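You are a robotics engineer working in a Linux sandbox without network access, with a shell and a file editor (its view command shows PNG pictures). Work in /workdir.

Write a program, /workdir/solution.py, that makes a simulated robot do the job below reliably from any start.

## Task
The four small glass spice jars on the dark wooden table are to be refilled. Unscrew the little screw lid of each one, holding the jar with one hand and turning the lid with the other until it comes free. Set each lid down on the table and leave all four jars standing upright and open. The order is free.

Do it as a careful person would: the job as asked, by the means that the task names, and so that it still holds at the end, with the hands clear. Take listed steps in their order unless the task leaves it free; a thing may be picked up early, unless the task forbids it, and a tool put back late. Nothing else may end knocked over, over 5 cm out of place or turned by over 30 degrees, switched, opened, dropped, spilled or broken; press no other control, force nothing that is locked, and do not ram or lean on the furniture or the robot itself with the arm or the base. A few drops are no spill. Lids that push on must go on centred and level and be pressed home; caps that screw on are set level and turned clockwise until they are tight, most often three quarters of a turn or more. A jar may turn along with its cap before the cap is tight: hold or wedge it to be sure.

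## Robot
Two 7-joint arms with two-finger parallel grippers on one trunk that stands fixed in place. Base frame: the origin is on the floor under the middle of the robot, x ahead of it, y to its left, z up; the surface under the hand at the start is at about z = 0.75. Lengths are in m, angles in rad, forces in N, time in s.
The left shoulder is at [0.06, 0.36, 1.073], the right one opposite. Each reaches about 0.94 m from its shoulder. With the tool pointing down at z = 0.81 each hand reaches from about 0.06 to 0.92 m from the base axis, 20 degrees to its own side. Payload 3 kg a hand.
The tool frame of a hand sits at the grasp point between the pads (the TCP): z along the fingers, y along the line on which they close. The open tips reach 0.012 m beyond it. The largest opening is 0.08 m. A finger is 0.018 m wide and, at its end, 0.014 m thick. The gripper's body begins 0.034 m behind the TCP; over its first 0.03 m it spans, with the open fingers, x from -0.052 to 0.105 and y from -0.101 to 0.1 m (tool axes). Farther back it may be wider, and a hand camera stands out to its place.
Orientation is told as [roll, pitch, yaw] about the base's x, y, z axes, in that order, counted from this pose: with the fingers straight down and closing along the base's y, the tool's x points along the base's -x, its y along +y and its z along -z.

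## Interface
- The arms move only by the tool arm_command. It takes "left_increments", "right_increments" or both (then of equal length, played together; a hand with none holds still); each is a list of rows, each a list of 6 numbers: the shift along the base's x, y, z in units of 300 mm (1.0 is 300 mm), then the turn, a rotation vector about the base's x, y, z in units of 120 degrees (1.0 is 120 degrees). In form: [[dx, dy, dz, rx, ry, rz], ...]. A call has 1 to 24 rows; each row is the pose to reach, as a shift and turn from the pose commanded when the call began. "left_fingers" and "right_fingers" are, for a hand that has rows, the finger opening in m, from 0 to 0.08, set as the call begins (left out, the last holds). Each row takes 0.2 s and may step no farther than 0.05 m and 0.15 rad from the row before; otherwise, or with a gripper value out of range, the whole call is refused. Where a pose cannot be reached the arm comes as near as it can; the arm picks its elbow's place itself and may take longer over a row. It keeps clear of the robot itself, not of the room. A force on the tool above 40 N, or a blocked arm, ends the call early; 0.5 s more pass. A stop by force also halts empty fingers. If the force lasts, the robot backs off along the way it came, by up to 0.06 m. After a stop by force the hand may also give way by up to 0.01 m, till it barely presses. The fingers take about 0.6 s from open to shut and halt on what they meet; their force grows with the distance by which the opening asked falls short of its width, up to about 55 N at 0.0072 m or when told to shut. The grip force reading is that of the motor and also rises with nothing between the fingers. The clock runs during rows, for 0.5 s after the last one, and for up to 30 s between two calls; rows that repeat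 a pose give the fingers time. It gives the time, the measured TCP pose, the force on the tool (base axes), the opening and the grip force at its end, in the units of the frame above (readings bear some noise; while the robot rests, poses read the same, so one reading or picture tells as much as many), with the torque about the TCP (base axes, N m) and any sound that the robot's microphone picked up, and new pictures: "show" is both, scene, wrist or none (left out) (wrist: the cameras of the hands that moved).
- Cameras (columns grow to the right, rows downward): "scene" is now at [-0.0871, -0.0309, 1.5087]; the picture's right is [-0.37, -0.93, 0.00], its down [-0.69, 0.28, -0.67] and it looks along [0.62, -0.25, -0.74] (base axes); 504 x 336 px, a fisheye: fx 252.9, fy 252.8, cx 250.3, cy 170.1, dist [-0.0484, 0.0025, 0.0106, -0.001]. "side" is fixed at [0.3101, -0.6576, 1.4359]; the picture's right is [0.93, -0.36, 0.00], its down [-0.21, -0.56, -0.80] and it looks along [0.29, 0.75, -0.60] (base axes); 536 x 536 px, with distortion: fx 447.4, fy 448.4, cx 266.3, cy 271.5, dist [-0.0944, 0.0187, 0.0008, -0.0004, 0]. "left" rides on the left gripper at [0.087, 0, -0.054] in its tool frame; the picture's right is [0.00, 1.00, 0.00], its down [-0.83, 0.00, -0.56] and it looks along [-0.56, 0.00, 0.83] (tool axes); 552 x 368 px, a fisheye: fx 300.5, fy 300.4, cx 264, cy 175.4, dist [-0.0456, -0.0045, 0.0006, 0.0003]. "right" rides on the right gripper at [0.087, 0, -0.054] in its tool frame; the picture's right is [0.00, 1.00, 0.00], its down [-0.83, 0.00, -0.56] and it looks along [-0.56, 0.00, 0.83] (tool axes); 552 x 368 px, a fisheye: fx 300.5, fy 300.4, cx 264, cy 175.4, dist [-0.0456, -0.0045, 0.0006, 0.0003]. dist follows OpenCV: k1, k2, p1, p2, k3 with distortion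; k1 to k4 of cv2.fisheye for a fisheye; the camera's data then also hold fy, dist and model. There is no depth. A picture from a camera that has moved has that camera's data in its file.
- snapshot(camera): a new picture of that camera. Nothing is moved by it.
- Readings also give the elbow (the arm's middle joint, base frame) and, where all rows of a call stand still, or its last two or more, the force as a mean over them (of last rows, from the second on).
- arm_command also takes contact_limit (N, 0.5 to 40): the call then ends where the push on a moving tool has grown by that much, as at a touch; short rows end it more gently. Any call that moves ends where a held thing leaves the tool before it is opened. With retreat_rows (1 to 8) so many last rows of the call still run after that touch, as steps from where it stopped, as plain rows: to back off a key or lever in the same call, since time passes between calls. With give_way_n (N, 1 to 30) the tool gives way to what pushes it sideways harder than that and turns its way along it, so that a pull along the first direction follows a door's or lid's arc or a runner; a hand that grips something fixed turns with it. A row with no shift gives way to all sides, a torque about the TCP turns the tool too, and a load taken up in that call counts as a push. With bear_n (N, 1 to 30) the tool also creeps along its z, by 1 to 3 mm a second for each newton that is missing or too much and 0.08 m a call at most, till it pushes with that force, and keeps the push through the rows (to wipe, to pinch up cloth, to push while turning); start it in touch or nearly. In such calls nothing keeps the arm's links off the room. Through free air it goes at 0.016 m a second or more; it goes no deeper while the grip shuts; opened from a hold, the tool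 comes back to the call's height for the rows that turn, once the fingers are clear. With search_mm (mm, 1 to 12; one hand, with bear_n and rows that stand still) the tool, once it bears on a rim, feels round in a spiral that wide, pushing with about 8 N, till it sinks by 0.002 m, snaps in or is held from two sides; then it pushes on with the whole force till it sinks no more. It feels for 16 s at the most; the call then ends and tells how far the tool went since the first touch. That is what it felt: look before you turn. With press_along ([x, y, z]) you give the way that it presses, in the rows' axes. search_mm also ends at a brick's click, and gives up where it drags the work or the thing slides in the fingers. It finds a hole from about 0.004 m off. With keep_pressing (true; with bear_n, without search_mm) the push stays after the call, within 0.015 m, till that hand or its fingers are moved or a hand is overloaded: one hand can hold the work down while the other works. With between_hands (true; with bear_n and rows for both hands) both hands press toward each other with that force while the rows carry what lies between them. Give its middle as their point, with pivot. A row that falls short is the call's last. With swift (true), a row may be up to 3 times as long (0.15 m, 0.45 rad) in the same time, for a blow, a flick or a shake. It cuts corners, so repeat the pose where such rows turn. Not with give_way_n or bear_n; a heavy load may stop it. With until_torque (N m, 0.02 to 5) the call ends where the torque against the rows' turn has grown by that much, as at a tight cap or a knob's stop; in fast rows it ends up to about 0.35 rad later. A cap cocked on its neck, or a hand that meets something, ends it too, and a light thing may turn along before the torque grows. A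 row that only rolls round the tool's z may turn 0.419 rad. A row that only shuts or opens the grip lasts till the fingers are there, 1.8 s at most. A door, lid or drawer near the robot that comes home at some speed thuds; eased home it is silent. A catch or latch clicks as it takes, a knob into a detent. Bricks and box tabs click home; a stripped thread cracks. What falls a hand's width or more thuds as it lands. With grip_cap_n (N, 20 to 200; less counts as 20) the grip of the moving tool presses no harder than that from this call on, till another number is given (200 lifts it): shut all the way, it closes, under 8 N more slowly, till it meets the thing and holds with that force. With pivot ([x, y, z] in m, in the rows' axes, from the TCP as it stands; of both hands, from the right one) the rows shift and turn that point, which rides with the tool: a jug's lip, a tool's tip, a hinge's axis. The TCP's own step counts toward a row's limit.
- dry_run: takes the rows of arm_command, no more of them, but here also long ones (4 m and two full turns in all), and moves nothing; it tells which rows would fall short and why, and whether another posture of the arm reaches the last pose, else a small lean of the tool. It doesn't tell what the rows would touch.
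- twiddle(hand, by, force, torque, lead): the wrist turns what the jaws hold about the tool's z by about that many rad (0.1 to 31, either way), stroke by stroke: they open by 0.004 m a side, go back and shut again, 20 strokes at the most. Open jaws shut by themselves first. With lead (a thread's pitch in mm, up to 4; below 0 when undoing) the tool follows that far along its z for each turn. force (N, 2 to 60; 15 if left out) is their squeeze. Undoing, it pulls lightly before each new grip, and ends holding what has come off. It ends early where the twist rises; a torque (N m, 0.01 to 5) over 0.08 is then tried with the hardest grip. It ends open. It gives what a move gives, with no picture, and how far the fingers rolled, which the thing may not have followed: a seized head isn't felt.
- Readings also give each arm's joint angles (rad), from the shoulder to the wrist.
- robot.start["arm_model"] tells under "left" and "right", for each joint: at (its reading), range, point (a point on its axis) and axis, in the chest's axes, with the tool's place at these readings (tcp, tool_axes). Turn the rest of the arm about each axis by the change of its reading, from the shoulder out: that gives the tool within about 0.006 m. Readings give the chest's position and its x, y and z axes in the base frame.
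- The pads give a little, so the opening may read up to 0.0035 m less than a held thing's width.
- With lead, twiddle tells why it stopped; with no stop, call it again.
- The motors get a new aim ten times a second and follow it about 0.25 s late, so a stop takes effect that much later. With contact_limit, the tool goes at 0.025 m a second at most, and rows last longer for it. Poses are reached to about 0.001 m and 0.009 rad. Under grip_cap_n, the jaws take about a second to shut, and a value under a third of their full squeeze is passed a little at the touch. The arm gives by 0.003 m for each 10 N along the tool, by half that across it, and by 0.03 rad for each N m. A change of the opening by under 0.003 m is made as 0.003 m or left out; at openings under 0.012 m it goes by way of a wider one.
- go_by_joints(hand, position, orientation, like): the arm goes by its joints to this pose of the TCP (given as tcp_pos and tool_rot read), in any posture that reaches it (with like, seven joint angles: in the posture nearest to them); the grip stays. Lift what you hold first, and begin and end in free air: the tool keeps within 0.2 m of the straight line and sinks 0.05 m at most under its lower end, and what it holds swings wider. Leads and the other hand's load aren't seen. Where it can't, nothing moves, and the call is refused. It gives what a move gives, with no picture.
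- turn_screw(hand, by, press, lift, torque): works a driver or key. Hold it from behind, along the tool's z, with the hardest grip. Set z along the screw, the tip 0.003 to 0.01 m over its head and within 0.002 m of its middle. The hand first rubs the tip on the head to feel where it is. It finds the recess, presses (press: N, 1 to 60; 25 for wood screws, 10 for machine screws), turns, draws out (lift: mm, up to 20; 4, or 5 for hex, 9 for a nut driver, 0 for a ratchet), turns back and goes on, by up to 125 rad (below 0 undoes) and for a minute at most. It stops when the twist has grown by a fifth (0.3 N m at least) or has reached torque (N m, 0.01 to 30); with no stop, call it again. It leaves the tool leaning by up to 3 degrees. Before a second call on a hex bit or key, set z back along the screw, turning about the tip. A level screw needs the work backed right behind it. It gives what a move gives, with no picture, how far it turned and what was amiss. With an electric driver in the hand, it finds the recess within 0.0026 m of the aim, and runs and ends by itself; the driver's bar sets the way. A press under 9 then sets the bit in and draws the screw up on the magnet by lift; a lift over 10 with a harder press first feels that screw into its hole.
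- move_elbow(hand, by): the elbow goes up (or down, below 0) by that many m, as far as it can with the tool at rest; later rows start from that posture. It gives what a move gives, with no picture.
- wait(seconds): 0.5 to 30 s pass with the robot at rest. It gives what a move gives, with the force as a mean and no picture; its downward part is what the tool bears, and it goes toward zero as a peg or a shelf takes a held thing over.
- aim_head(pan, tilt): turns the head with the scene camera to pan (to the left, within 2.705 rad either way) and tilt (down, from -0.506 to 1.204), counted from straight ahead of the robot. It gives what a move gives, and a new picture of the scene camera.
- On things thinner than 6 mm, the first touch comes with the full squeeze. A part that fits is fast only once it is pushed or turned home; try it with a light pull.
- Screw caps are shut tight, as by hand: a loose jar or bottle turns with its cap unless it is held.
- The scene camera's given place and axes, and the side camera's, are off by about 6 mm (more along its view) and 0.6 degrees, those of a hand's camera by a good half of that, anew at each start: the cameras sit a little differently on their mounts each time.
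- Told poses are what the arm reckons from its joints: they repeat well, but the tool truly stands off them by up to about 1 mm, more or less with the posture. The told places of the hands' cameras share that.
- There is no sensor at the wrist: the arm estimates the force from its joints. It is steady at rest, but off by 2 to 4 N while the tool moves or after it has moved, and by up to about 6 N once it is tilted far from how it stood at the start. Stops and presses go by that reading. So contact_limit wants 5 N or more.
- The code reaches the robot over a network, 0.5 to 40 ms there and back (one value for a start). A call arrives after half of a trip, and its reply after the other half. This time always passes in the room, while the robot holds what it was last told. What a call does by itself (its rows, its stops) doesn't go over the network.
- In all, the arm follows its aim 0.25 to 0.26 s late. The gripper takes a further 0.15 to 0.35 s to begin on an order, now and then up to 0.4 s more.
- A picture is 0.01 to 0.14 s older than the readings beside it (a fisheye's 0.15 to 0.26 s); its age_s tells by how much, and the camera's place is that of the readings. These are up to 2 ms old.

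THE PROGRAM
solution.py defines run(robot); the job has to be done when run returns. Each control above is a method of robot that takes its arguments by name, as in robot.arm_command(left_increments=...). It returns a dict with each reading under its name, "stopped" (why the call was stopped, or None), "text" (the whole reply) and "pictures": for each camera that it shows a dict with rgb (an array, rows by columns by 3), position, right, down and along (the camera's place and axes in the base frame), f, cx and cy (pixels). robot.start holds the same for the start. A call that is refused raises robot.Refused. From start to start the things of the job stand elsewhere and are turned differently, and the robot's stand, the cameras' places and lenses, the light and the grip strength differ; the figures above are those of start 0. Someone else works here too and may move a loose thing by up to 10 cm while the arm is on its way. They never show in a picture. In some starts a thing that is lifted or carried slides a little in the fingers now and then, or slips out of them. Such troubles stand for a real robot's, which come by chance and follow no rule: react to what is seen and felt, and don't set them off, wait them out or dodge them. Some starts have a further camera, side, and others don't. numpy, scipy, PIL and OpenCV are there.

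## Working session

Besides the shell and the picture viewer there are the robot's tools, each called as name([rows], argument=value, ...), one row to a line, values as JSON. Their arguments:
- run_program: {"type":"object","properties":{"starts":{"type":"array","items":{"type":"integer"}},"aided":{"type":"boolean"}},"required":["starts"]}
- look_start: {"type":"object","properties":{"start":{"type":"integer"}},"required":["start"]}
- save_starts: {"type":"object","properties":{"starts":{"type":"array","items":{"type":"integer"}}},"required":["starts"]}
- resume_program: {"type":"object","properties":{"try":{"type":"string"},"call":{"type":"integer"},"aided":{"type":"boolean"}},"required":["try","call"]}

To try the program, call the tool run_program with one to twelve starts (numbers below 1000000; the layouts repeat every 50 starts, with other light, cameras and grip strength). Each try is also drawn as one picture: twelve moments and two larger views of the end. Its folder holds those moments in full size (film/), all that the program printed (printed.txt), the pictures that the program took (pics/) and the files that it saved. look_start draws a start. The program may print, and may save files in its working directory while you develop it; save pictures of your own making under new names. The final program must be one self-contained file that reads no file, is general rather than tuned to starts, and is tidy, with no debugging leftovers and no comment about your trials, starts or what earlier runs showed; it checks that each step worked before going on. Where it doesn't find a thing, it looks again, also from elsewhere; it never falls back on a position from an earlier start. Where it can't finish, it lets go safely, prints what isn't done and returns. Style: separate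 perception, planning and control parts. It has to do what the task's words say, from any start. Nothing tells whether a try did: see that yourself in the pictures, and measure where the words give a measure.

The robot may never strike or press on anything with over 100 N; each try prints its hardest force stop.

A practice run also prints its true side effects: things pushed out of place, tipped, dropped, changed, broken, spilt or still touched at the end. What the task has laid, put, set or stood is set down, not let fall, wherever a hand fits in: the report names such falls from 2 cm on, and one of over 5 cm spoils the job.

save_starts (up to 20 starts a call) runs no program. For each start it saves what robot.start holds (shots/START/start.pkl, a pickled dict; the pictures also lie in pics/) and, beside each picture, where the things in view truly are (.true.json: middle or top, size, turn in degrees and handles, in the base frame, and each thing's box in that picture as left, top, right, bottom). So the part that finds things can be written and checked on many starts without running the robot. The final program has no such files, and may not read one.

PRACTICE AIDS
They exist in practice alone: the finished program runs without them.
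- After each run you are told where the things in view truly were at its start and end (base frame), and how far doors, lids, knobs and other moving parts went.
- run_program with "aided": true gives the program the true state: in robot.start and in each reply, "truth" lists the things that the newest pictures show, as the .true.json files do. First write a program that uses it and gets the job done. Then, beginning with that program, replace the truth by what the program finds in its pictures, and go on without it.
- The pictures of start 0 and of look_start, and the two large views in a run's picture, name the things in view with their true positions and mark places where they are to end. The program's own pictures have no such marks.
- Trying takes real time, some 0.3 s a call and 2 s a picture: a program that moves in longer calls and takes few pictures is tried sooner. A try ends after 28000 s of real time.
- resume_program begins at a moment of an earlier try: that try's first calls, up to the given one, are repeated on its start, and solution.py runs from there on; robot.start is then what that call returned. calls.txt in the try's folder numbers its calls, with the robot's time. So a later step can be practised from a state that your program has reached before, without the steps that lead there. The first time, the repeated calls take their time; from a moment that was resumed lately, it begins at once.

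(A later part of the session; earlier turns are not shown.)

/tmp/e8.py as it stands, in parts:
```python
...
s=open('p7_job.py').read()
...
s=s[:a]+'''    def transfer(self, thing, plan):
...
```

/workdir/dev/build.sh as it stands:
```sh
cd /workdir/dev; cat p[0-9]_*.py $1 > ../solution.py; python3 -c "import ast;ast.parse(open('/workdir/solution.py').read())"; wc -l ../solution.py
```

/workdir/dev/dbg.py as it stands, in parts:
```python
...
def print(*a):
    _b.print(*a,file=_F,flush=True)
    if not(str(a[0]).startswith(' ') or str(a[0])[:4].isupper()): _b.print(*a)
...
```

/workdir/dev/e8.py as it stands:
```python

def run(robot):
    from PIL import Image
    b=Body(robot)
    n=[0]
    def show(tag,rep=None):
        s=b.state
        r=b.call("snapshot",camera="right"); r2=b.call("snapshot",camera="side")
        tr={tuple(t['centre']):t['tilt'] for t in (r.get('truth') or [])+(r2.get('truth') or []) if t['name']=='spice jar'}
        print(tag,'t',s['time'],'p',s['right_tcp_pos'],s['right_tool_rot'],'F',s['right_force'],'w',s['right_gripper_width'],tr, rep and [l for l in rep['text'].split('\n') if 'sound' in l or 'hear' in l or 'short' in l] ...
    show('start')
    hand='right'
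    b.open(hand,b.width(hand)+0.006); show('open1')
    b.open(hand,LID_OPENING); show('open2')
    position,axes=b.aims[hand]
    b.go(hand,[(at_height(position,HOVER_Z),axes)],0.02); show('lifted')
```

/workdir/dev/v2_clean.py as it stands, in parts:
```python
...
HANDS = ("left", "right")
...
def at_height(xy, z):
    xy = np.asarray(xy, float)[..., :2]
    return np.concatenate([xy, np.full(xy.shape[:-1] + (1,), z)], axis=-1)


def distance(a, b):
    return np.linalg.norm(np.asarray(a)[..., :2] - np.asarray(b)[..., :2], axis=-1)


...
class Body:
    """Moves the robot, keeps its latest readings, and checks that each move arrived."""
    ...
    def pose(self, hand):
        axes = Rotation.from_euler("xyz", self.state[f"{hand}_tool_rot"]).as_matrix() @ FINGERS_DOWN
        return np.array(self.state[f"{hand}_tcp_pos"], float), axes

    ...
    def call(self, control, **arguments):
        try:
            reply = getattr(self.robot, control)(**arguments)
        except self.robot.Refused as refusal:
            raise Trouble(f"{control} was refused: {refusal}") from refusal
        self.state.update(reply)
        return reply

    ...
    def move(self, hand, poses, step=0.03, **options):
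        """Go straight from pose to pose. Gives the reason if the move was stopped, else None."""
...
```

View /workdir/dev/t.png

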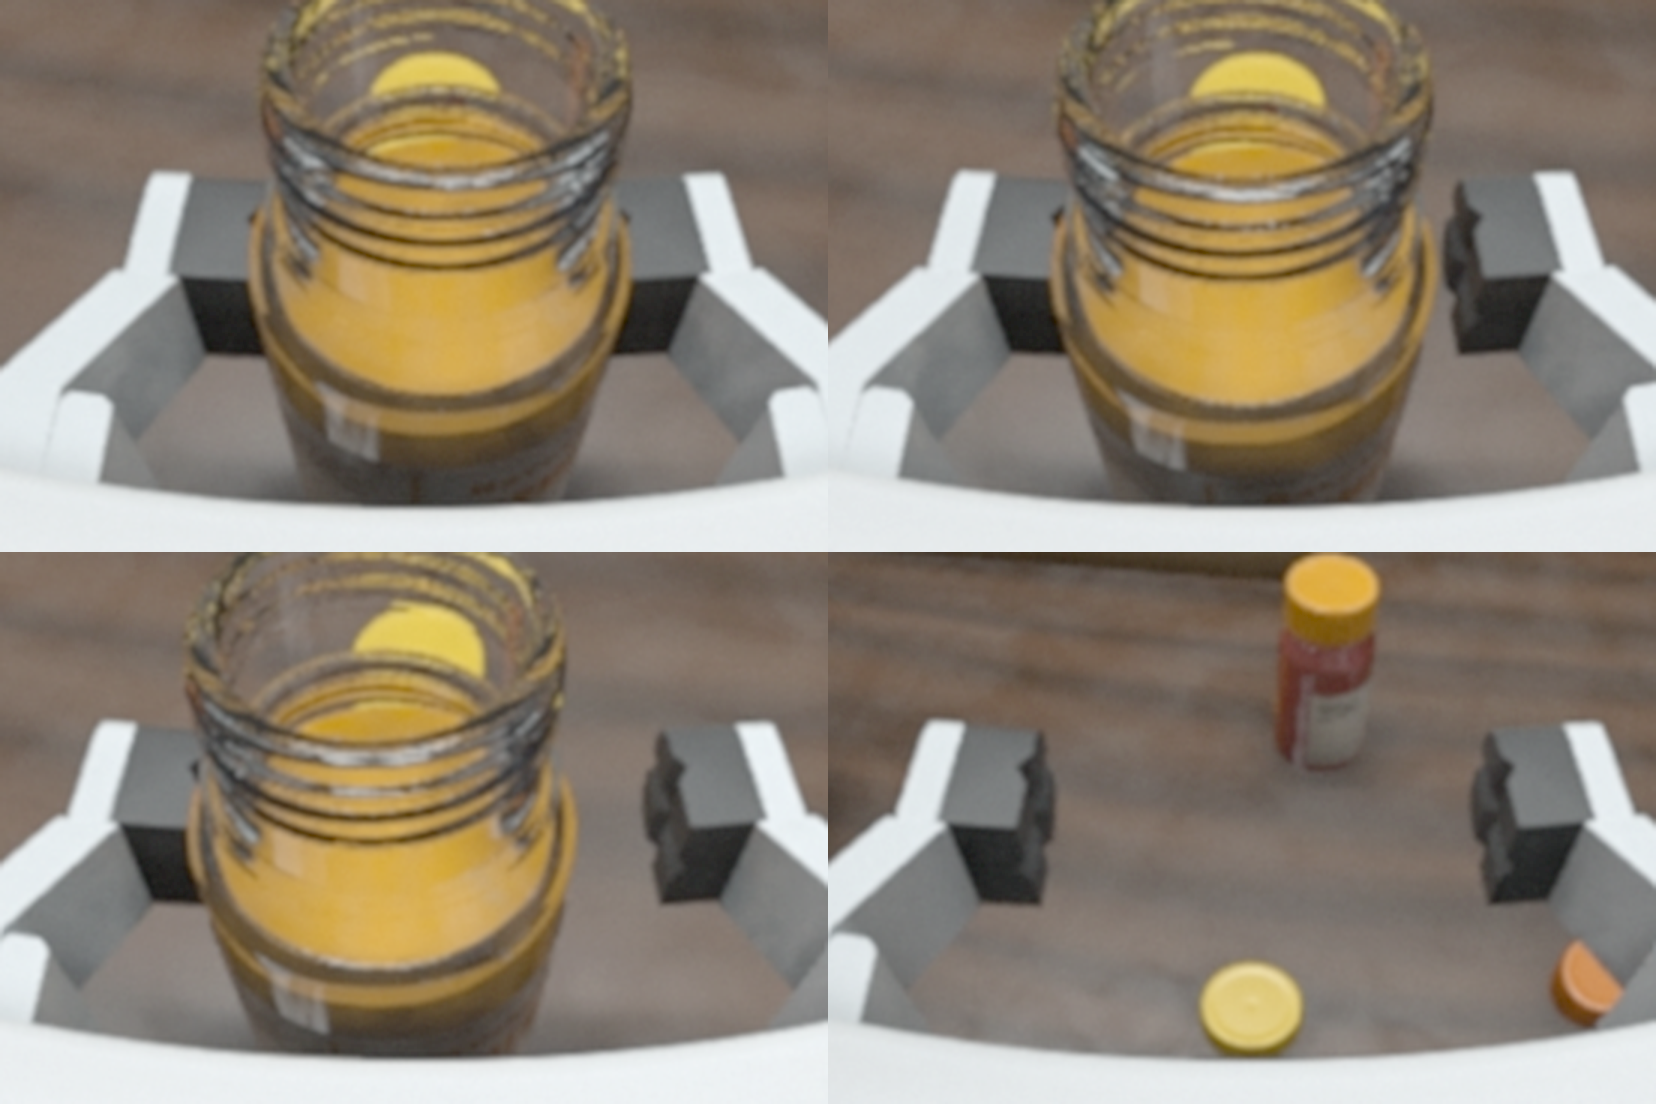

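```bash
cd /workdir/dev; cat > xb.py <<'EOF'

class X:
    def __init__(s,robot):
        s.b=Body(robot); b=s.b
        s.h=min(HANDS,key=lambda h:b.pose(h)[0][2]); s.p,s.a=b.aims[s.h]; s.show('start')
    def show(s,tag):
        b,h=s.b,s.h; st=b.state
        r=b.call("snapshot",camera=h)
        tr=[t for t in (r.get('truth') or []) if t['name']=='spice jar' and distance(t['centre'],s.p)<0.06]
        p,a=b.pose(h)
        rel=[(np.round(1000*(np.array(t['centre'])-at_height(s.p,0.8))@s.a).tolist(),t['tilt'],t.get('turn',t.get('yaw'))) for t in tr]
        print(f"{tag:12s} hand",np.round(1000*(p-s.p)@s.a,1).tolist(),'F',st[h+'_force'],'w',st[h+'_gripper_width'],'jar',rel)
    def open(s,w,**k): s.b.move(s.h,[s.b.aims[s.h]],**{s.h+'_fingers':w},**k); s.show(f'fingers {w}')
    def to(s,x=0,y=0,z=0,step=0.004,**k):
        s.b.move(s.h,[(s.p+s.a@np.array([x,y,z])/1000,s.a)],step,**k); s.show(f'to {x},{y},{z}')
    def wait(s,t): s.b.call('wait',seconds=t); s.show(f'wait {t}')
EOF
cat xb.py > e8.py; cat >> e8.py <<'EOF'
def run(robot):
    x=X(robot)
    print([t for t in robot.snapshot(camera=x.h)['truth'] if t['name']=='spice jar'][0])
    x.open(0.048); x.wait(5); x.open(0.052); x.open(0,grip_cap_n=20); x.open(0.048); x.open(0.052)
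    x.to(-3); x.to(-8); x.open(0.056); x.to(-20); x.open(0.06); x.to(-20,0,-4); x.to(-20,0,4); x.to(-17,0,4); x.to(-12,0,4); x.to(-20,0,4)
EOF
sh build.sh e8.py
```

```text
1607 ../solution.py
```

resume_program(try="026_start520", call=138, aided=true)

```text
start 520: the program ran to its end; ended at 242 s after 34 calls; force stops 0; side effects: none; picture: runs/028_start520/film.png
truly, at the start (base frame, m): spice jar middle [0.353, 0.042, 0.8], turned 37.0 degrees; spice jar middle [0.401, 0.18, 0.8], turned -45.0 degrees; spice jar middle [0.623, 0.147, 0.8], turned 21.0 degrees; spice jar middle [0.503, -0.093, 0.8], turned 178.0 degrees; pumpkin middle [0.532, 0.479, 0.837], turned -96.0 degrees; lid middle [0.503, -0.093, 0.844], turned 178.0 degrees; lid middle [0.623, 0.147, 0.844], turned 21.0 degrees; lid middle [0.401, 0.18, 0.844], turned -45.0 degrees; walnut middle [0.819, -0.136, 0.771], turned 174.0 degrees; walnut middle [0.828, -0.054, 0.772], turned -103.0 degrees; walnut middle [0.826, -0.184, 0.771], turned 24.0 degrees; lid middle [0.353, 0.042, 0.844], turned 37.0 degrees; quince middle [0.869, 0.392, 0.797], turned -60.0 degrees; walnut middle [0.859, -0.11, 0.771], turned 23.0 degrees; quince middle [0.859, 0.298, 0.797], turned -162.0 degrees; walnut middle [0.853, -0.015, 0.771], turned -84.0 degrees
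truly, at the end (base frame, m): spice jar middle [0.353, 0.041, 0.8], turned 38.0 degrees; spice jar middle [0.397, 0.184, 0.8], turned -50.0 degrees; spice jar middle [0.623, 0.147, 0.8], turned 21.0 degrees; spice jar middle [0.503, -0.093, 0.8], turned 178.0 degrees; lid middle [0.477, 0.18, 0.759], turned -83.0 degrees; lid middle [0.48, 0.038, 0.759], turned -40.0 degrees; lid middle [0.623, 0.147, 0.844], turned 21.0 degrees; lid middle [0.503, -0.093, 0.844], turned 178.0 degrees; pumpkin middle [0.532, 0.479, 0.837], turned -96.0 degrees; quince middle [0.85, 0.202, 0.795], turned -179.0 degrees
start        hand [0.0, 0.0, 0.0] F [-2.6, 1.3, 1.5] w 0.0416 jar [([0.0, -0.0, 0.0], 2, -46.0)]
{'name': 'spice jar', 'centre': [0.353, 0.041, 0.8], 'size': [0.043, 0.043, 0.1], 'yaw': 38.0, 'tilt': 0, 'foot_top_z': [0.75, 0.85]}
fingers 0.048 hand [0.0, -0.1, -0.0] F [-2.6, 1.8, 0.5] w 0.0475 jar [([-0.0, -2.0, -2.0], 2, -49.0)]
wait 5       hand [0.0, -0.1, -0.0] F [-2.6, 1.7, 0.3] w 0.0475 jar [([-0.0, -2.0, -2.0], 2, -49.0)]
fingers 0.052 hand [-0.1, -0.0, 0.0] F [-2.5, 1.4, 0.4] w 0.0517 jar [([-0.0, -4.0, -2.0], 2, -51.0)]
fingers 0    hand [0.0, -0.2, -0.0] F [-2.7, 1.9, 0.6] w 0.0425 jar [([1.0, -0.0, -4.0], 3, -50.0)]
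fingers 0.048 hand [0.0, -0.3, -0.0] F [-2.3, 1.9, 0.4] w 0.0475 jar [([-0.0, -3.0, -4.0], 0, -50.0)]
fingers 0.052 hand [-0.0, -0.3, -0.1] F [-2.2, 1.7, 0.4] w 0.0515 jar [([-0.0, -3.0, -4.0], 0, -50.0)]
to -3,0,0    hand [-3.1, -0.3, 0.1] F [-2.3, 0.8, 0.3] w 0.0515 jar [([-0.0, -3.0, -4.0], 0, -50.0)]
to -8,0,0    hand [-7.8, -0.3, 0.7] F [-2.8, 0.4, 0.9] w 0.0515 jar [([-0.0, -3.0, -4.0], 0, -50.0)]
fingers 0.056 hand [-7.8, -0.3, 0.7] F [-2.7, 0.4, 0.9] w 0.0554 jar [([-0.0, -3.0, -4.0], 0, -50.0)]
to -20,0,0   hand [-13.7, -0.5, 0.5] F [-3.2, -4.4, 19.3] w 0.0554 jar [([-0.0, -3.0, -4.0], 0, -50.0)]
fingers 0.06 hand [-13.9, -0.5, 0.6] F [-1.6, 0.3, 1.3] w 0.0594 jar [([-0.0, -3.0, -4.0], 0, -50.0)]
to -20,0,-4  hand [-13.2, -0.5, 0.1] F [2.7, -4.0, 17.8] w 0.0594 jar [([-0.0, -3.0, -4.0], 0, -50.0)]
to -20,0,4   hand [-14.1, -1.0, 1.4] F [-8.9, -4.7, 20.2] w 0.0594 jar [([-0.0, -3.0, -4.0], 0, -50.0)]
to -17,0,4   hand [-13.8, -1.1, 1.6] F [-8.3, -2.2, 12.9] w 0.0594 jar [([-0.0, -3.0, -4.0], 0, -50.0)]
to -12,0,4   hand [-12.6, 0.1, 3.5] F [-2.5, 0.3, 1.9] w 0.0594 jar [([-0.0, -3.0, -4.0], 0, -50.0)]
to -20,0,4   hand [-13.5, -0.0, 4.5] F [-4.1, -5.1, 19.0] w 0.0594 jar [([-0.0, -3.0, -4.0], 0, -50.0)]
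```

```bash
cd /workdir/dev; cat xb.py > e8.py; cat >> e8.py <<'EOF'
def run(robot):
    x=X(robot)
    x.open(0.048); x.to(-1.5); x.to(-3); x.open(0.052); x.to(-6); x.open(0.056); x.open(0.06)
EOF
sh build.sh e8.py
```

```text
1605 ../solution.py
```

resume_program(try="026_start520", call=138, aided=true)

```text
start 520: the program ran to its end; ended at 228 s after 15 calls; force stops 0; side effects: none; picture: runs/029_start520/film.png
truly, at the start (base frame, m): spice jar middle [0.353, 0.042, 0.8], turned 37.0 degrees; spice jar middle [0.401, 0.18, 0.8], turned -45.0 degrees; spice jar middle [0.623, 0.147, 0.8], turned 21.0 degrees; spice jar middle [0.503, -0.093, 0.8], turned 178.0 degrees; pumpkin middle [0.532, 0.479, 0.837], turned -96.0 degrees; lid middle [0.503, -0.093, 0.844], turned 178.0 degrees; lid middle [0.623, 0.147, 0.844], turned 21.0 degrees; lid middle [0.401, 0.18, 0.844], turned -45.0 degrees; walnut middle [0.819, -0.136, 0.771], turned 174.0 degrees; walnut middle [0.828, -0.054, 0.772], turned -103.0 degrees; walnut middle [0.826, -0.184, 0.771], turned 24.0 degrees; lid middle [0.353, 0.042, 0.844], turned 37.0 degrees; quince middle [0.869, 0.392, 0.797], turned -60.0 degrees; walnut middle [0.859, -0.11, 0.771], turned 23.0 degrees; quince middle [0.859, 0.298, 0.797], turned -162.0 degrees; walnut middle [0.853, -0.015, 0.771], turned -84.0 degrees
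truly, at the end (base frame, m): spice jar middle [0.353, 0.041, 0.8], turned 38.0 degrees; spice jar middle [0.396, 0.19, 0.8], turned -59.0 degrees; spice jar middle [0.623, 0.147, 0.8], turned 21.0 degrees; spice jar middle [0.503, -0.093, 0.8], turned 178.0 degrees; lid middle [0.477, 0.18, 0.759], turned -83.0 degrees; lid middle [0.48, 0.038, 0.759], turned -40.0 degrees; lid middle [0.623, 0.147, 0.844], turned 21.0 degrees; lid middle [0.503, -0.093, 0.844], turned 178.0 degrees; pumpkin middle [0.532, 0.479, 0.837], turned -96.0 degrees; quince middle [0.85, 0.202, 0.795], turned -179.0 degrees
start        hand [0.0, 0.0, 0.0] F [-2.6, 1.3, 1.5] w 0.0416 jar [([0.0, -0.0, 0.0], 2, -46.0)]
fingers 0.048 hand [0.0, -0.1, -0.0] F [-2.5, 1.8, 0.3] w 0.0475 jar [([-0.0, -2.0, -2.0], 2, -49.0)]
to -1.5,0,0  hand [-0.1, -0.2, 0.1] F [-3.0, 1.3, 3.2] w 0.0475 jar [([-0.0, -2.0, -2.0], 2, -50.0)]
to -3,0,0    hand [-0.3, -1.1, 0.7] F [-1.6, 2.0, 7.2] w 0.0475 jar [([-0.0, -3.0, -2.0], 2, -52.0)]
fingers 0.052 hand [-0.4, -1.0, 0.7] F [-2.2, 1.4, 0.4] w 0.0517 jar [([-0.0, -5.0, -3.0], 2, -54.0)]
to -6,0,0    hand [-0.5, -1.5, 0.6] F [-2.4, 0.7, 13.6] w 0.0515 jar [([-0.0, -5.0, -3.0], 1, -56.0)]
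fingers 0.056 hand [-0.6, -1.3, 0.5] F [-1.9, 1.4, 0.6] w 0.0554 jar [([-0.0, -7.0, -4.0], 1, -57.0)]
fingers 0.06 hand [-0.6, -1.3, 0.5] F [-1.8, 1.5, 0.8] w 0.0594 jar [([-0.0, -9.0, -5.0], 0, -59.0)]
```

resume_program(try="020_start307", call=82, aided=true)

```text
start 307: the program ran to its end; ended at 129 s after 15 calls; force stops 0; side effects: none; picture: runs/030_start307/film.png
truly, at the start (base frame, m): spice jar middle [0.494, -0.224, 0.8], turned 105.0 degrees; spice jar middle [0.36, -0.099, 0.8], turned -22.0 degrees; spice jar middle [0.523, 0.164, 0.8], turned -139.0 degrees; spice jar middle [0.673, -0.088, 0.8], turned 169.0 degrees; lid middle [0.523, 0.164, 0.844], turned -139.0 degrees; lid middle [0.494, -0.224, 0.844], turned 105.0 degrees; lid middle [0.673, -0.088, 0.844], turned 169.0 degrees; quince middle [0.825, 0.292, 0.795], turned -172.0 degrees; lid middle [0.36, -0.099, 0.844], turned -22.0 degrees; pumpkin middle [0.476, 0.528, 0.837], turned -89.0 degrees; quince middle [0.822, 0.388, 0.797], turned -155.0 degrees; walnut middle [0.854, 0.077, 0.771], turned -77.0 degrees; walnut middle [0.835, 0.035, 0.772], turned -96.0 degrees; walnut middle [0.897, 0.122, 0.772], turned 70.0 degrees; quince middle [0.918, 0.293, 0.797], turned -20.0 degrees; walnut middle [0.876, 0.033, 0.771], turned -169.0 degrees
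truly, at the end (base frame, m): spice jar middle [0.494, -0.224, 0.8], turned 105.0 degrees; spice jar middle [0.357, -0.097, 0.8], turned -21.0 degrees; spice jar middle [0.523, 0.164, 0.8], turned -139.0 degrees; spice jar middle [0.673, -0.088, 0.8], turned 169.0 degrees; lid middle [0.494, -0.224, 0.844], turned 105.0 degrees; lid middle [0.541, -0.159, 0.759], turned -23.0 degrees; lid middle [0.523, 0.164, 0.844], turned -139.0 degrees; lid middle [0.673, -0.088, 0.844], turned 169.0 degrees
start        hand [0.0, 0.0, 0.0] F [0.5, 0.0, -1.2] w 0.0423 jar [([0.0, -0.0, 1.0], 1, -22.0)]
fingers 0.048 hand [0.2, 0.1, -0.1] F [0.3, -0.7, -1.4] w 0.0484 jar [([0.0, 3.0, 0.0], 2, -21.0)]
to -1.5,0,0  hand [-2.1, 0.2, -0.2] F [1.3, -1.1, -1.8] w 0.0484 jar [([-0.0, 2.0, -2.0], 0, -21.0)]
to -3,0,0    hand [-3.0, 0.0, 0.2] F [1.1, -1.3, -2.1] w 0.0484 jar [([-0.0, 2.0, -2.0], 0, -21.0)]
fingers 0.052 hand [-3.0, 0.0, 0.2] F [1.1, -1.3, -2.1] w 0.0523 jar [([-0.0, 2.0, -2.0], 0, -21.0)]
to -6,0,0    hand [-6.1, 0.2, 0.1] F [1.1, -0.8, -0.9] w 0.0523 jar [([-0.0, 2.0, -2.0], 0, -21.0)]
fingers 0.056 hand [-6.1, 0.2, 0.1] F [1.0, -0.7, -0.9] w 0.0563 jar [([-0.0, 2.0, -2.0], 0, -21.0)]
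fingers 0.06 hand [-6.1, 0.2, -0.0] F [1.1, -0.7, -0.9] w 0.0603 jar [([-0.0, 2.0, -2.0], 0, -21.0)]
```

```bash
cd /workdir/dev; cat xb.py > e8.py; cat >> e8.py <<'EOF'
def run(robot):
    x=X(robot)
    x.open(0,grip_cap_n=20); x.wait(1)
    for k in range(3):
        x.open(0.048); x.open(0.054); x.open(0,grip_cap_n=20)
    x.open(0.048); x.open(0.054)
EOF
sh build.sh e8.py
```

```text
1608 ../solution.py
```

resume_program(try="026_start520", call=138, aided=true)

```text
start 520: the program ran to its end; ended at 236 s after 27 calls; force stops 0; side effects: none; picture: runs/031_start520/film.png
truly, at the start (base frame, m): spice jar middle [0.353, 0.042, 0.8], turned 37.0 degrees; spice jar middle [0.401, 0.18, 0.8], turned -45.0 degrees; spice jar middle [0.623, 0.147, 0.8], turned 21.0 degrees; spice jar middle [0.503, -0.093, 0.8], turned 178.0 degrees; pumpkin middle [0.532, 0.479, 0.837], turned -96.0 degrees; lid middle [0.503, -0.093, 0.844], turned 178.0 degrees; lid middle [0.623, 0.147, 0.844], turned 21.0 degrees; lid middle [0.401, 0.18, 0.844], turned -45.0 degrees; walnut middle [0.819, -0.136, 0.771], turned 174.0 degrees; walnut middle [0.828, -0.054, 0.772], turned -103.0 degrees; walnut middle [0.826, -0.184, 0.771], turned 24.0 degrees; lid middle [0.353, 0.042, 0.844], turned 37.0 degrees; quince middle [0.869, 0.392, 0.797], turned -60.0 degrees; walnut middle [0.859, -0.11, 0.771], turned 23.0 degrees; quince middle [0.859, 0.298, 0.797], turned -162.0 degrees; walnut middle [0.853, -0.015, 0.771], turned -84.0 degrees
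truly, at the end (base frame, m): spice jar middle [0.353, 0.041, 0.8], turned 38.0 degrees; spice jar middle [0.398, 0.181, 0.8], turned -47.0 degrees; spice jar middle [0.623, 0.147, 0.8], turned 21.0 degrees; spice jar middle [0.503, -0.093, 0.8], turned 178.0 degrees; lid middle [0.477, 0.18, 0.759], turned -83.0 degrees; lid middle [0.48, 0.038, 0.759], turned -40.0 degrees; lid middle [0.623, 0.147, 0.844], turned 21.0 degrees; lid middle [0.503, -0.093, 0.844], turned 178.0 degrees; pumpkin middle [0.532, 0.479, 0.837], turned -96.0 degrees
start        hand [0.0, 0.0, 0.0] F [-2.6, 1.3, 1.5] w 0.0416 jar [([0.0, -0.0, 0.0], 2, -46.0)]
fingers 0    hand [0.0, -0.1, -0.0] F [-2.3, 1.6, 1.1] w 0.0416 jar [([0.0, -0.0, 0.0], 2, -46.0)]
wait 1       hand [0.0, -0.1, -0.0] F [-2.2, 1.6, 1.0] w 0.0416 jar [([0.0, -0.0, 0.0], 2, -46.0)]
fingers 0.048 hand [0.0, 0.0, 0.0] F [-2.3, 1.6, 1.0] w 0.0475 jar [([-0.0, -2.0, -2.0], 2, -49.0)]
fingers 0.054 hand [-0.1, -0.0, 0.0] F [-2.4, 1.5, 1.1] w 0.0537 jar [([-0.0, -5.0, -2.0], 2, -51.0)]
fingers 0    hand [-0.0, -0.1, -0.1] F [-2.3, 1.7, 0.8] w 0.042 jar [([-0.0, -0.0, -3.0], 1, -48.0)]
fingers 0.048 hand [-0.0, -0.1, -0.1] F [-2.5, 1.5, 0.9] w 0.0482 jar [([-0.0, -1.0, -3.0], 0, -48.0)]
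fingers 0.054 hand [-0.0, -0.1, -0.1] F [-2.4, 1.5, 0.9] w 0.0541 jar [([-0.0, -1.0, -3.0], 0, -48.0)]
fingers 0    hand [0.2, -0.3, -0.1] F [-2.7, 1.6, 1.1] w 0.0418 jar [([-0.0, -0.0, -3.0], 0, -47.0)]
fingers 0.048 hand [0.1, -0.3, -0.1] F [-2.4, 1.6, 0.9] w 0.0477 jar [([-0.0, -0.0, -3.0], 0, -47.0)]
fingers 0.054 hand [0.1, -0.3, -0.1] F [-2.5, 1.6, 0.9] w 0.0539 jar [([-0.0, -0.0, -3.0], 0, -47.0)]
fingers 0    hand [0.2, -0.3, -0.1] F [-2.6, 1.1, 1.8] w 0.0418 jar [([-0.0, -0.0, -3.0], 0, -47.0)]
fingers 0.048 hand [0.2, -0.3, -0.1] F [-2.5, 1.2, 1.6] w 0.0477 jar [([-0.0, -0.0, -3.0], 0, -47.0)]
fingers 0.054 hand [0.2, -0.3, -0.1] F [-2.8, 1.1, 1.6] w 0.0539 jar [([-0.0, -0.0, -3.0], 0, -47.0)]
```

resume_program(try="020_start307", call=82, aided=true)

```text
start 307: the program ran to its end; ended at 138 s after 27 calls; force stops 0; side effects: none; picture: runs/032_start307/film.png
truly, at the start (base frame, m): spice jar middle [0.494, -0.224, 0.8], turned 105.0 degrees; spice jar middle [0.36, -0.099, 0.8], turned -22.0 degrees; spice jar middle [0.523, 0.164, 0.8], turned -139.0 degrees; spice jar middle [0.673, -0.088, 0.8], turned 169.0 degrees; lid middle [0.523, 0.164, 0.844], turned -139.0 degrees; lid middle [0.494, -0.224, 0.844], turned 105.0 degrees; lid middle [0.673, -0.088, 0.844], turned 169.0 degrees; quince middle [0.825, 0.292, 0.795], turned -172.0 degrees; lid middle [0.36, -0.099, 0.844], turned -22.0 degrees; pumpkin middle [0.476, 0.528, 0.837], turned -89.0 degrees; quince middle [0.822, 0.388, 0.797], turned -155.0 degrees; walnut middle [0.854, 0.077, 0.771], turned -77.0 degrees; walnut middle [0.835, 0.035, 0.772], turned -96.0 degrees; walnut middle [0.897, 0.122, 0.772], turned 70.0 degrees; quince middle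 [0.918, 0.293, 0.797], turned -20.0 degrees; walnut middle [0.876, 0.033, 0.771], turned -169.0 degrees
truly, at the end (base frame, m): spice jar middle [0.494, -0.224, 0.8], turned 105.0 degrees; spice jar middle [0.359, -0.097, 0.8], turned -20.0 degrees; spice jar middle [0.523, 0.164, 0.8], turned -139.0 degrees; spice jar middle [0.673, -0.088, 0.8], turned 169.0 degrees; lid middle [0.494, -0.224, 0.844], turned 105.0 degrees; lid middle [0.541, -0.159, 0.759], turned -23.0 degrees; lid middle [0.523, 0.164, 0.844], turned -139.0 degrees; lid middle [0.673, -0.088, 0.844], turned 169.0 degrees
start        hand [0.0, 0.0, 0.0] F [0.5, 0.0, -1.2] w 0.0423 jar [([0.0, -0.0, 1.0], 1, -22.0)]
fingers 0    hand [0.0, 0.0, 0.0] F [0.9, -0.8, -2.6] w 0.0425 jar [([0.0, -0.0, 1.0], 1, -22.0)]
wait 1       hand [0.0, 0.0, 0.0] F [0.9, -0.8, -2.7] w 0.0425 jar [([0.0, -0.0, 1.0], 1, -22.0)]
fingers 0.048 hand [0.2, 0.1, -0.1] F [0.8, -0.6, -1.4] w 0.0475 jar [([0.0, 2.0, 0.0], 2, -22.0)]
fingers 0.054 hand [0.2, 0.1, -0.1] F [1.1, -0.9, -2.4] w 0.0536 jar [([-0.0, 6.0, -1.0], 0, -20.0)]
fingers 0    hand [0.3, 0.3, -0.1] F [0.9, -0.5, -2.2] w 0.0429 jar [([-0.0, 0.0, -1.0], 1, -20.0)]
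fingers 0.048 hand [0.3, 0.3, -0.1] F [0.8, -0.7, -2.2] w 0.0478 jar [([-0.0, 1.0, -1.0], 0, -20.0)]
fingers 0.054 hand [0.3, 0.3, -0.1] F [0.7, -0.6, -2.2] w 0.054 jar [([-0.0, 1.0, -1.0], 0, -20.0)]
fingers 0    hand [0.4, -0.3, 0.1] F [0.3, -0.3, -2.3] w 0.0428 jar [([-0.0, -1.0, -1.0], 1, -20.0)]
fingers 0.048 hand [0.4, -0.3, 0.1] F [0.9, -0.3, -2.3] w 0.0478 jar [([-0.0, 0.0, -1.0], 0, -20.0)]
fingers 0.054 hand [0.4, -0.3, 0.1] F [0.7, -0.4, -2.3] w 0.0538 jar [([-0.0, 0.0, -1.0], 0, -20.0)]
fingers 0    hand [0.4, -0.1, 0.2] F [0.5, 0.2, 1.2] w 0.0426 jar [([-0.0, -1.0, -1.0], 0, -20.0)]
fingers 0.048 hand [0.4, -0.1, 0.2] F [0.8, -0.4, -2.3] w 0.0477 jar [([-0.0, 0.0, -1.0], 0, -20.0)]
fingers 0.054 hand [0.4, -0.1, 0.2] F [0.8, -0.4, -2.4] w 0.0537 jar [([-0.0, 0.0, -1.0], 0, -20.0)]
```

```bash
cd /workdir/dev; cat p1_view.py; sed -n 1,286p p2_lids.py
```

```text
# ======================================================================================
# Perception
# ======================================================================================

class View:
    """A picture with its camera, and with the pixels that the robot covers."""

    def __init__(self, camera, picture, robot_spheres, mount_error=None):
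        self.camera = camera
        self.picture = picture
        self.told_position = np.array(picture["position"], float)
        told_axes = np.array([picture["right"], picture["down"], picture["along"]], float)
        self.told_axes = Rotation.from_matrix(told_axes).as_matrix()
        self.correct(np.zeros(6) if mount_error is None else mount_error)
        self.rgb = np.asarray(picture["rgb"], np.float32)
        self.uncovered = self._uncovered(robot_spheres)

    def correct(self, mount_error):
        """Apply the camera's mounting error: a shift and a turn in its own axes."""
        self.position = self.told_position + mount_error[:3] @ self.told_axes
        self.axes = Rotation.from_rotvec(mount_error[3:]).as_matrix() @ self.told_axes

    def project(self, points):
        x, y, z = np.moveaxis((points - self.position) @ self.axes.T, -1, 0)
        radius = np.hypot(x, y) + 1e-12
        angle = np.minimum(np.arctan2(radius, z), 1.4)
        k = self.picture.get("dist", (0, 0, 0, 0))
        scale = angle * np.polyval([k[3], k[2], k[1], k[0], 1.0], angle ** 2) / radius
        return np.stack([self.picture["cx"] + self.picture["f"] * x * scale,
                         self.picture["cy"] + self.picture.get("fy", self.picture["f"]) * y * scale], axis=-1)

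    def sample(self, image, pixels):
        flat = pixels.reshape(-1, pixels.shape[-2], 2).astype(np.float32)
        values = cv2.remap(image, flat[..., 0], flat[..., 1], cv2.INTER_LINEAR)
        return values.reshape(pixels.shape[:-1] + image.shape[2:])

    def sees(self, points):
        return self.sample(self.uncovered, self.project(np.atleast_2d(points))) > 0.99

    def paint_spheres(self, image, spheres, value, extra_pixels=0):
        offsets = spheres[:, :3] - self.position
        ranges = np.linalg.norm(offsets, axis=1)
        ahead = (offsets @ self.axes[2] > 0.3 * ranges) & (ranges > 1.3 * spheres[:, 3])
        for sphere, reach in zip(spheres[ahead], ranges[ahead]):
            radius = 1.1 * self.picture["f"] * np.arcsin(sphere[3] / reach) + extra_pixels
            cv2.circle(image, tuple(int(v) for v in self.project(sphere[:3])), int(radius), value, -1)

    def _uncovered(self, robot_spheres):
        rows, columns = np.indices(self.rgb.shape[:2])
        off_axis = np.hypot(columns - self.picture["cx"], rows - self.picture["cy"]) / self.picture["f"]
        uncovered = (off_axis < 0.95).astype(np.float32)
        self.paint_spheres(uncovered, robot_spheres, 0.0, extra_pixels=4)
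        return uncovered

    def tints(self, blur):
        """Brightness, redness, and the yellowness that the table's wood lacks; all logarithmic."""
        red, green, blue = np.moveaxis(np.log(cv2.GaussianBlur(self.rgb, (0, 0), blur) + 8.0), -1, 0)
        return red, red - green, green - blue - 0.6 * (red - green)

    def lid_likeness(self, blur, colour_cap=np.inf):
        """Lids are brighter and yellower than whatever lies around them."""
        brightness, redness, yellowness = self.tints(blur)
        return brightness + np.minimum(0.35 * redness + 0.9 * yellowness, colour_cap)

    def spice_likeness(self):
        """Spices are brighter, redder or yellower than the wood that shows around them."""
        brightness, redness, yellowness = self.tints(0.7)
        return brightness + 0.6 * redness + 0.4 * yellowness


class Grid:
    """Square cells over a rectangle of the base frame's x and y."""

    def __init__(self, low, high, cell):
        self.low, self.cell = np.array(low, float), cell
        axes = [np.arange(a, b, cell) for a, b in zip(low, high)]
        self.points = np.stack(np.meshgrid(*axes, indexing="ij"), axis=-1)
        self.shape = self.points.shape[:2]

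    @classmethod
    def around(cls, xy, reach, cell):
        return cls(np.asarray(xy)[:2] - reach, np.asarray(xy)[:2] + reach + cell / 2, cell)

    def index(self, xy):
        cells = np.rint((np.asarray(xy)[..., :2] - self.low) / self.cell).astype(int)
        return tuple(np.moveaxis(np.clip(cells, 0, np.subtract(self.shape, 1)), -1, 0))

    def peaks(self, score, least, apart):
        """The local maxima of a score as (score, xy), the best first."""
        highest = ndimage.maximum_filter(score, 2 * int(apart / self.cell) + 1)
        cells = np.argwhere((score == highest) & (score > least))
        return sorted(((score[i, j], self.points[i, j]) for i, j in cells), key=lambda peak: -peak[0])


WORK_AREA = (0.2, -0.6), (1.05, 0.75)


def ring(count):
    angles = np.arange(count) * 2 * np.pi / count
    return np.column_stack([np.cos(angles), np.sin(angles)])


def disc_scores(view, grid, top):
    """For each cell, how well the lid or the spice at that height stands out on all sides; -1 if unseen."""
    plane = view.project(at_height(grid.points, top))
    if top == SPICE_TOP:
        upper = lower = view.sample(view.spice_likeness(), plane)
    else:
        upper = view.sample(view.lid_likeness(0.7, colour_cap=0.6), plane)
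        lower = view.sample(view.lid_likeness(0.7), view.project(at_height(grid.points, top - LID_HEIGHT)))
    away = grid.points - view.position[:2]
    pixel = np.hypot(np.linalg.norm(away, axis=-1), view.position[2] - top).mean() / view.picture["f"]
    gap = float(np.clip(1.8 * pixel, 0.0035, 0.007))

    def shifted(image, offset):
        matrix = np.float32([[1, 0, offset[1] / grid.cell], [0, 1, offset[0] / grid.cell]])
        return cv2.warpAffine(image, matrix, image.shape[::-1], flags=cv2.INTER_LINEAR | cv2.WARP_INVERSE_MAP,
                              borderMode=cv2.BORDER_REPLICATE)

    contrasts = []
    for outward in ring(16):
        inner, outer = outward * (LID_RADIUS - gap), outward * (LID_RADIUS + gap)
        top_edge = np.minimum(shifted(upper, inner), shifted(upper, 0.4 * inner)) - shifted(upper, outer)
        bottom_edge = shifted(lower, inner) - shifted(lower, outer)
        contrasts.append(np.tanh(np.where(away @ outward > 0, top_edge, bottom_edge)))
    score = np.sort(contrasts, axis=0)[2:10].mean(0)
    seen = ndimage.minimum_filter(view.sample(view.uncovered, plane), int(2 * LID_RADIUS / grid.cell)) > 0.99
    return np.where(seen, score, -1.0)


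def wall_scores(view, grid):
    """For each cell, how much of the sides and the foot of a jar standing there shows as an edge."""
    tints = np.dstack(view.tints(0.8)) * np.float32([1.0, 2.5, 2.5])
    away = grid.points - view.position[:2]
    grazing = np.arccos(np.clip(-JAR_RADIUS / np.linalg.norm(away, axis=-1, keepdims=True).clip(1e-6), -1, 1))
    share = np.concatenate([np.zeros(8), np.linspace(0, 1, 10)[1:-1], np.ones(8)])
    angles = np.arctan2(away[..., 1:], away[..., :1]) + grazing + share * 2 * (np.pi - grazing)
    outward = np.stack([np.cos(angles), np.sin(angles), np.zeros_like(angles)], axis=-1)
    side = np.linspace(TABLE_Z + 0.01, SPICE_TOP, 8)
    axis = at_height(grid.points, 0.0)[:, :, None] + np.outer([*side, *[TABLE_Z + 0.003] * 8, *side], UP)
    inside, outside = (view.sample(tints, view.project(axis + radius * outward))
                       for radius in (JAR_RADIUS - 0.0025, JAR_RADIUS + 0.0005))
    seen = view.sees(axis + (JAR_RADIUS + 0.002) * outward) & view.sees(axis + (JAR_RADIUS - 0.004) * outward)
    return (seen * np.tanh(np.linalg.norm(inside - outside, axis=-1) / 0.4)).sum(-1) / seen.sum(-1).clip(12)


def rim_scores(view, grid):
    """For each cell, how well the thin speckled ring of an open jar's rim shows there."""
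    rims = at_height(grid.points, RIM_TOP)
    per_mm = 0.001 * view.picture["f"] / np.linalg.norm(rims - view.position, axis=-1).mean()
    brightness = view.tints(0.6)[0]
    detail = cv2.GaussianBlur(np.abs(brightness - cv2.GaussianBlur(brightness, (0, 0), per_mm)), (0, 0), per_mm / 2)
    inside, on, outside = (view.sample(detail, view.project(rims[:, :, None] + at_height(radius * ring(32), 0.0)))
                           for radius in NECK_RADIUS + np.array([-0.006, -0.001, 0.004]))
    return np.sort(np.tanh((on - (inside + outside) / 2) / 0.05), axis=-1)[..., :24].mean(-1)


def fit_jar(views, xy, reach):
    """The place within reach of a guess where a jar's outline best meets the edges, and how well."""
    grid = Grid.around(xy, reach, 0.001)
    score = np.mean([wall_scores(view, grid) for view in views], axis=0)
    best = np.argmax(score - 0.05 * (distance(grid.points, xy) / reach) ** 2)
    return grid.points.reshape(-1, 2)[best], float(score.flat[best])


def lid_outline(view, centre):
    """Points on the outline of a lid whose top has this centre: their pixels and outward normals."""
    away = centre[:2] - view.position[:2]
    start = np.arctan2(away[1], away[0])
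    grazing = np.arccos(np.clip(-LID_RADIUS / max(np.linalg.norm(away), 1e-6), -1, 1))
    far = np.linspace(-grazing, grazing, 26)[1:-1]
    near = np.linspace(grazing, 2 * np.pi - grazing, 12)[1:-1]
    sides = np.repeat([-grazing, grazing], 4)
    angles = start + np.concatenate([far, near, sides])
    depths = np.concatenate([np.full(len(far), 0.0008), np.full(len(near), LID_HEIGHT),
                             np.tile(np.linspace(0.003, LID_HEIGHT - 0.002, 4), 2)])
    outward = np.column_stack([np.cos(angles), np.sin(angles), np.zeros(len(angles))])
    points = centre + LID_RADIUS * outward - np.outer(depths, UP)
    tangents = np.cross(UP, outward)
    tangents[-len(sides):] = UP
    pixels = view.project(points)
    normals = (view.project(points + 1e-4 * tangents) - pixels)[:, ::-1] * [1, -1]
    normals /= np.linalg.norm(normals, axis=1, keepdims=True) + 1e-12
    normals *= np.sign((normals * (view.project(points + 1e-4 * outward) - pixels)).sum(1))[:, None]
    return points - centre, pixels, normals


def fit_lid(view, xy, top):
    """Fit a lid's outline to the edges near it. Gives the centre of its top and the share of edges met."""
    likeness = view.lid_likeness(0.6)
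    centre = at_height(xy, top)
    per_mm = 0.001 * view.picture["f"] / np.linalg.norm(centre - view.position)
    for search_mm in (4.0, 2.5, 1.5, 1.5):
        offsets, pixels, normals = lid_outline(view, centre)
        reach = max(search_mm * per_mm, 2.0)
        steps = np.linspace(-reach, reach, 41)
        probes = pixels[:, None] + steps[:, None] * normals[:, None]
        drop = view.sample(likeness, probes - normals[:, None]) - view.sample(likeness, probes + normals[:, None])
        drop = ndimage.gaussian_filter1d(drop, 0.4 / (steps[1] - steps[0]), axis=1, mode="nearest")
        best = drop.argmax(1)
        weights = np.clip(drop.max(1) / 0.25, 0, 1) * (best > 0) * (best < len(steps) - 1)
        edges = pixels + steps[best, None] * normals
        tolerance = max(0.5, 0.4 * per_mm)

        def misses(point):
            return ((view.project(point + offsets) - edges) * normals).sum(1) / tolerance

        def residuals(point):
            return np.append(weights * misses(point), (point[2] - top) / 0.003)

        centre = optimize.least_squares(residuals, centre, loss="soft_l1", x_scale=0.001).x
    return centre, float(np.mean((weights > 0.3) & (np.abs(misses(centre)) < 2)))


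@dataclass(eq=False)
class Sighting:
    """The centre of a lid's top, or of the spice in an open jar, as one picture shows it."""
    view: View
    ray: np.ndarray
    top: float
    quality: float

    @classmethod
    def through(cls, view, point, top, quality):
        return cls(view, view.axes @ (point - view.position) / np.linalg.norm(point - view.position), top, quality)

    def place(self, top=None):
        """Where the thing is, or where it would be with its top at another height."""
        ray = self.ray @ self.view.axes
        return (self.view.position + ray * ((top or self.top) - self.view.position[2]) / ray[2])[:2]

    def miss(self, xy):
        """The angle, as a small vector, by which the ray passes the thing if it is at that place."""
        toward = self.view.axes @ (at_height(xy, self.top) - self.view.position)
        return toward / np.linalg.norm(toward) - self.ray


def sight_lids(view, top, grid, allowed):
    """The lids with their tops at that height that a view shows in the allowed cells, the clearest first."""
    score = np.where(allowed, disc_scores(view, grid, top), -1.0)
    found = []
    for contrast, xy in grid.peaks(score, 0.1, 0.009)[:12]:
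        centre, support = fit_lid(view, xy, top)
        from_above = view.position[2] - centre[2] > 0.4 * np.linalg.norm(centre - view.position)
        if support > 0.6 and abs(centre[2] - top) < 0.03 and from_above:
            found.append(Sighting.through(view, centre, top, contrast * support ** 2))
    distinct = []
    for sighting in sorted(found, key=lambda s: -s.quality):
        if all(distance(sighting.place(), other.place()) > 2 * LID_RADIUS for other in distinct):
            distinct.append(sighting)
    return distinct


def group_sightings(sightings, tolerance):
    """Sightings from different views, grouped by the lid that they show."""
    groups = []
    for sighting in sorted(sightings, key=lambda s: -s.quality):
        open_groups = [group for group in groups if all(s.view is not sighting.view for s in group)]
        gaps = [distance(np.mean([s.place() for s in group], axis=0), sighting.place()) for group in open_groups]
        if gaps and min(gaps) < tolerance:
            open_groups[int(np.argmin(gaps))].append(sighting)
        else:
            groups.append([sighting])
    return groups


def sight_open_jars(views, grid, allowed):
    """Groups of sightings of the spice that shows from above in upright open jars."""
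    scores = np.array([disc_scores(view, grid, SPICE_TOP) for view in views]).clip(0)
    groups = []
    for _, xy in grid.peaks(allowed * (scores.sum(0) - scores.max(0)), 0.08, 0.015)[:12]:
        witnesses = [(view, score[grid.index(xy)]) for view, score in zip(views, scores) if score[grid.index(xy)] > 0]
        xy, fit = fit_jar([view for view, _ in witnesses], xy, 0.006)
        if fit > 0.2:
            groups.append([Sighting.through(view, at_height(xy, SPICE_TOP), SPICE_TOP, score)
                           for view, score in witnesses])
    return groups


def clarity(track):
    return sum(sorted(sighting.quality for sighting in track)[-3:])


def find_things(views, table, tolerance):
    """Shut jars, open jars and loose lids, each as its sightings. Where two claim a sighting, the clearer has it."""
    grid = Grid(*WORK_AREA, 0.003)
    allowed = table.may_carry(grid.points, -0.01, -0.01)
    groups = sight_open_jars(views, grid, allowed)
    for top in (JAR_TOP, LAID_LID_TOP):
        groups += group_sightings([s for view in views for s in sight_lids(view, top, grid, allowed)], tolerance)
    tracks = []
    for group in sorted(groups, key=clarity, reverse=True):
        claimed = [s for track in tracks for s in track]
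        own = [s for s in group if not any(s.view is c.view and distance(s.place(), c.place(s.top)) < LID_RADIUS
                                           for c in claimed)]
        if len(own) > 1 and clarity(own) > 0.3 and all(distance(own[0].place(), t[0].place()) > 0.03 for t in tracks):
            tracks.append(own)
    return tracks


def sight_again(view, top, xy, tolerance):
    """The sighting of a thing in a view from close by, or None if it is not at its place."""
    if top == SPICE_TOP:
        grid = Grid.around(xy, 0.03, 0.001)
        peaks = grid.peaks(rim_scores(view, grid) + 0.5 * wall_scores(view, grid), 0.45, 0.03)
        sightings = [Sighting.through(view, at_height(place, top), top, score) for score, place in peaks]
    else:
        grid = Grid.around(xy, 0.06, 0.0015)
        sightings = [sighting for reach in (0.002, 0.03)
                     for sighting in sight_lids(view, top, grid, distance(grid.points, xy) < reach)]
    best = max(sightings, key=lambda sighting: sighting.quality, default=None)
    return best if best and distance(best.place(), xy) < tolerance else None


class Calibration:
    """How the cameras sit on their mounts, learnt from lids that were seen at rest from several poses."""

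    HAND_SPREAD = np.array([0.002, 0.002, 0.003, 0.004, 0.004, 0.004])
    RAY_NOISE = 0.0015

    def __init__(self):
        self.errors = {camera: np.zeros(6) for camera in HANDS + ("scene",)}
        self.spread = np.array([self.HAND_SPREAD, self.HAND_SPREAD, 2 * self.HAND_SPREAD])
        self.tracks = []

    def tolerance(self):
        """How far apart two cameras may place the same thing."""
        return 0.02 if self.tracks else 0.04

    def misses(self, track, xy):
        weights = [1 / np.hypot(self.RAY_NOISE, 0.0005 / np.linalg.norm(at_height(xy, s.top) - s.view.position))
                   for s in track]
        return np.concatenate([weight * s.miss(xy) for weight, s in zip(weights, track)])

    def locate(self, track):
        """The place that best explains the sightings of one lid."""
        return optimize.least_squares(lambda xy: self.misses(track, xy), track[-1].place(),
                                      loss="soft_l1", x_scale=0.001).x

    def learn(self, tracks):
        """Adjust the mounting errors and the lids' places together, over these tracks and the earlier ones."""
        self.tracks = tracks = self.tracks + tracks
        views = {sighting.view for track in tracks for sighting in track}

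        def residuals(unknowns):
            self.errors = dict(zip(self.errors, unknowns[:18].reshape(3, 6) * self.spread))
            for view in views:
                view.correct(self.errors[view.camera])
            places = unknowns[18:].reshape(-1, 2) / 1000
            return np.concatenate([unknowns[:18]] + [self.misses(*pair) for pair in zip(tracks, places)])

        guess = [(np.array(list(self.errors.values())) / self.spread).ravel()]
        guess += [1000 * track[-1].place() for track in tracks]
        residuals(optimize.least_squares(residuals, np.concatenate(guess), loss="soft_l1", f_scale=2.0, max_nfev=12).x)
```

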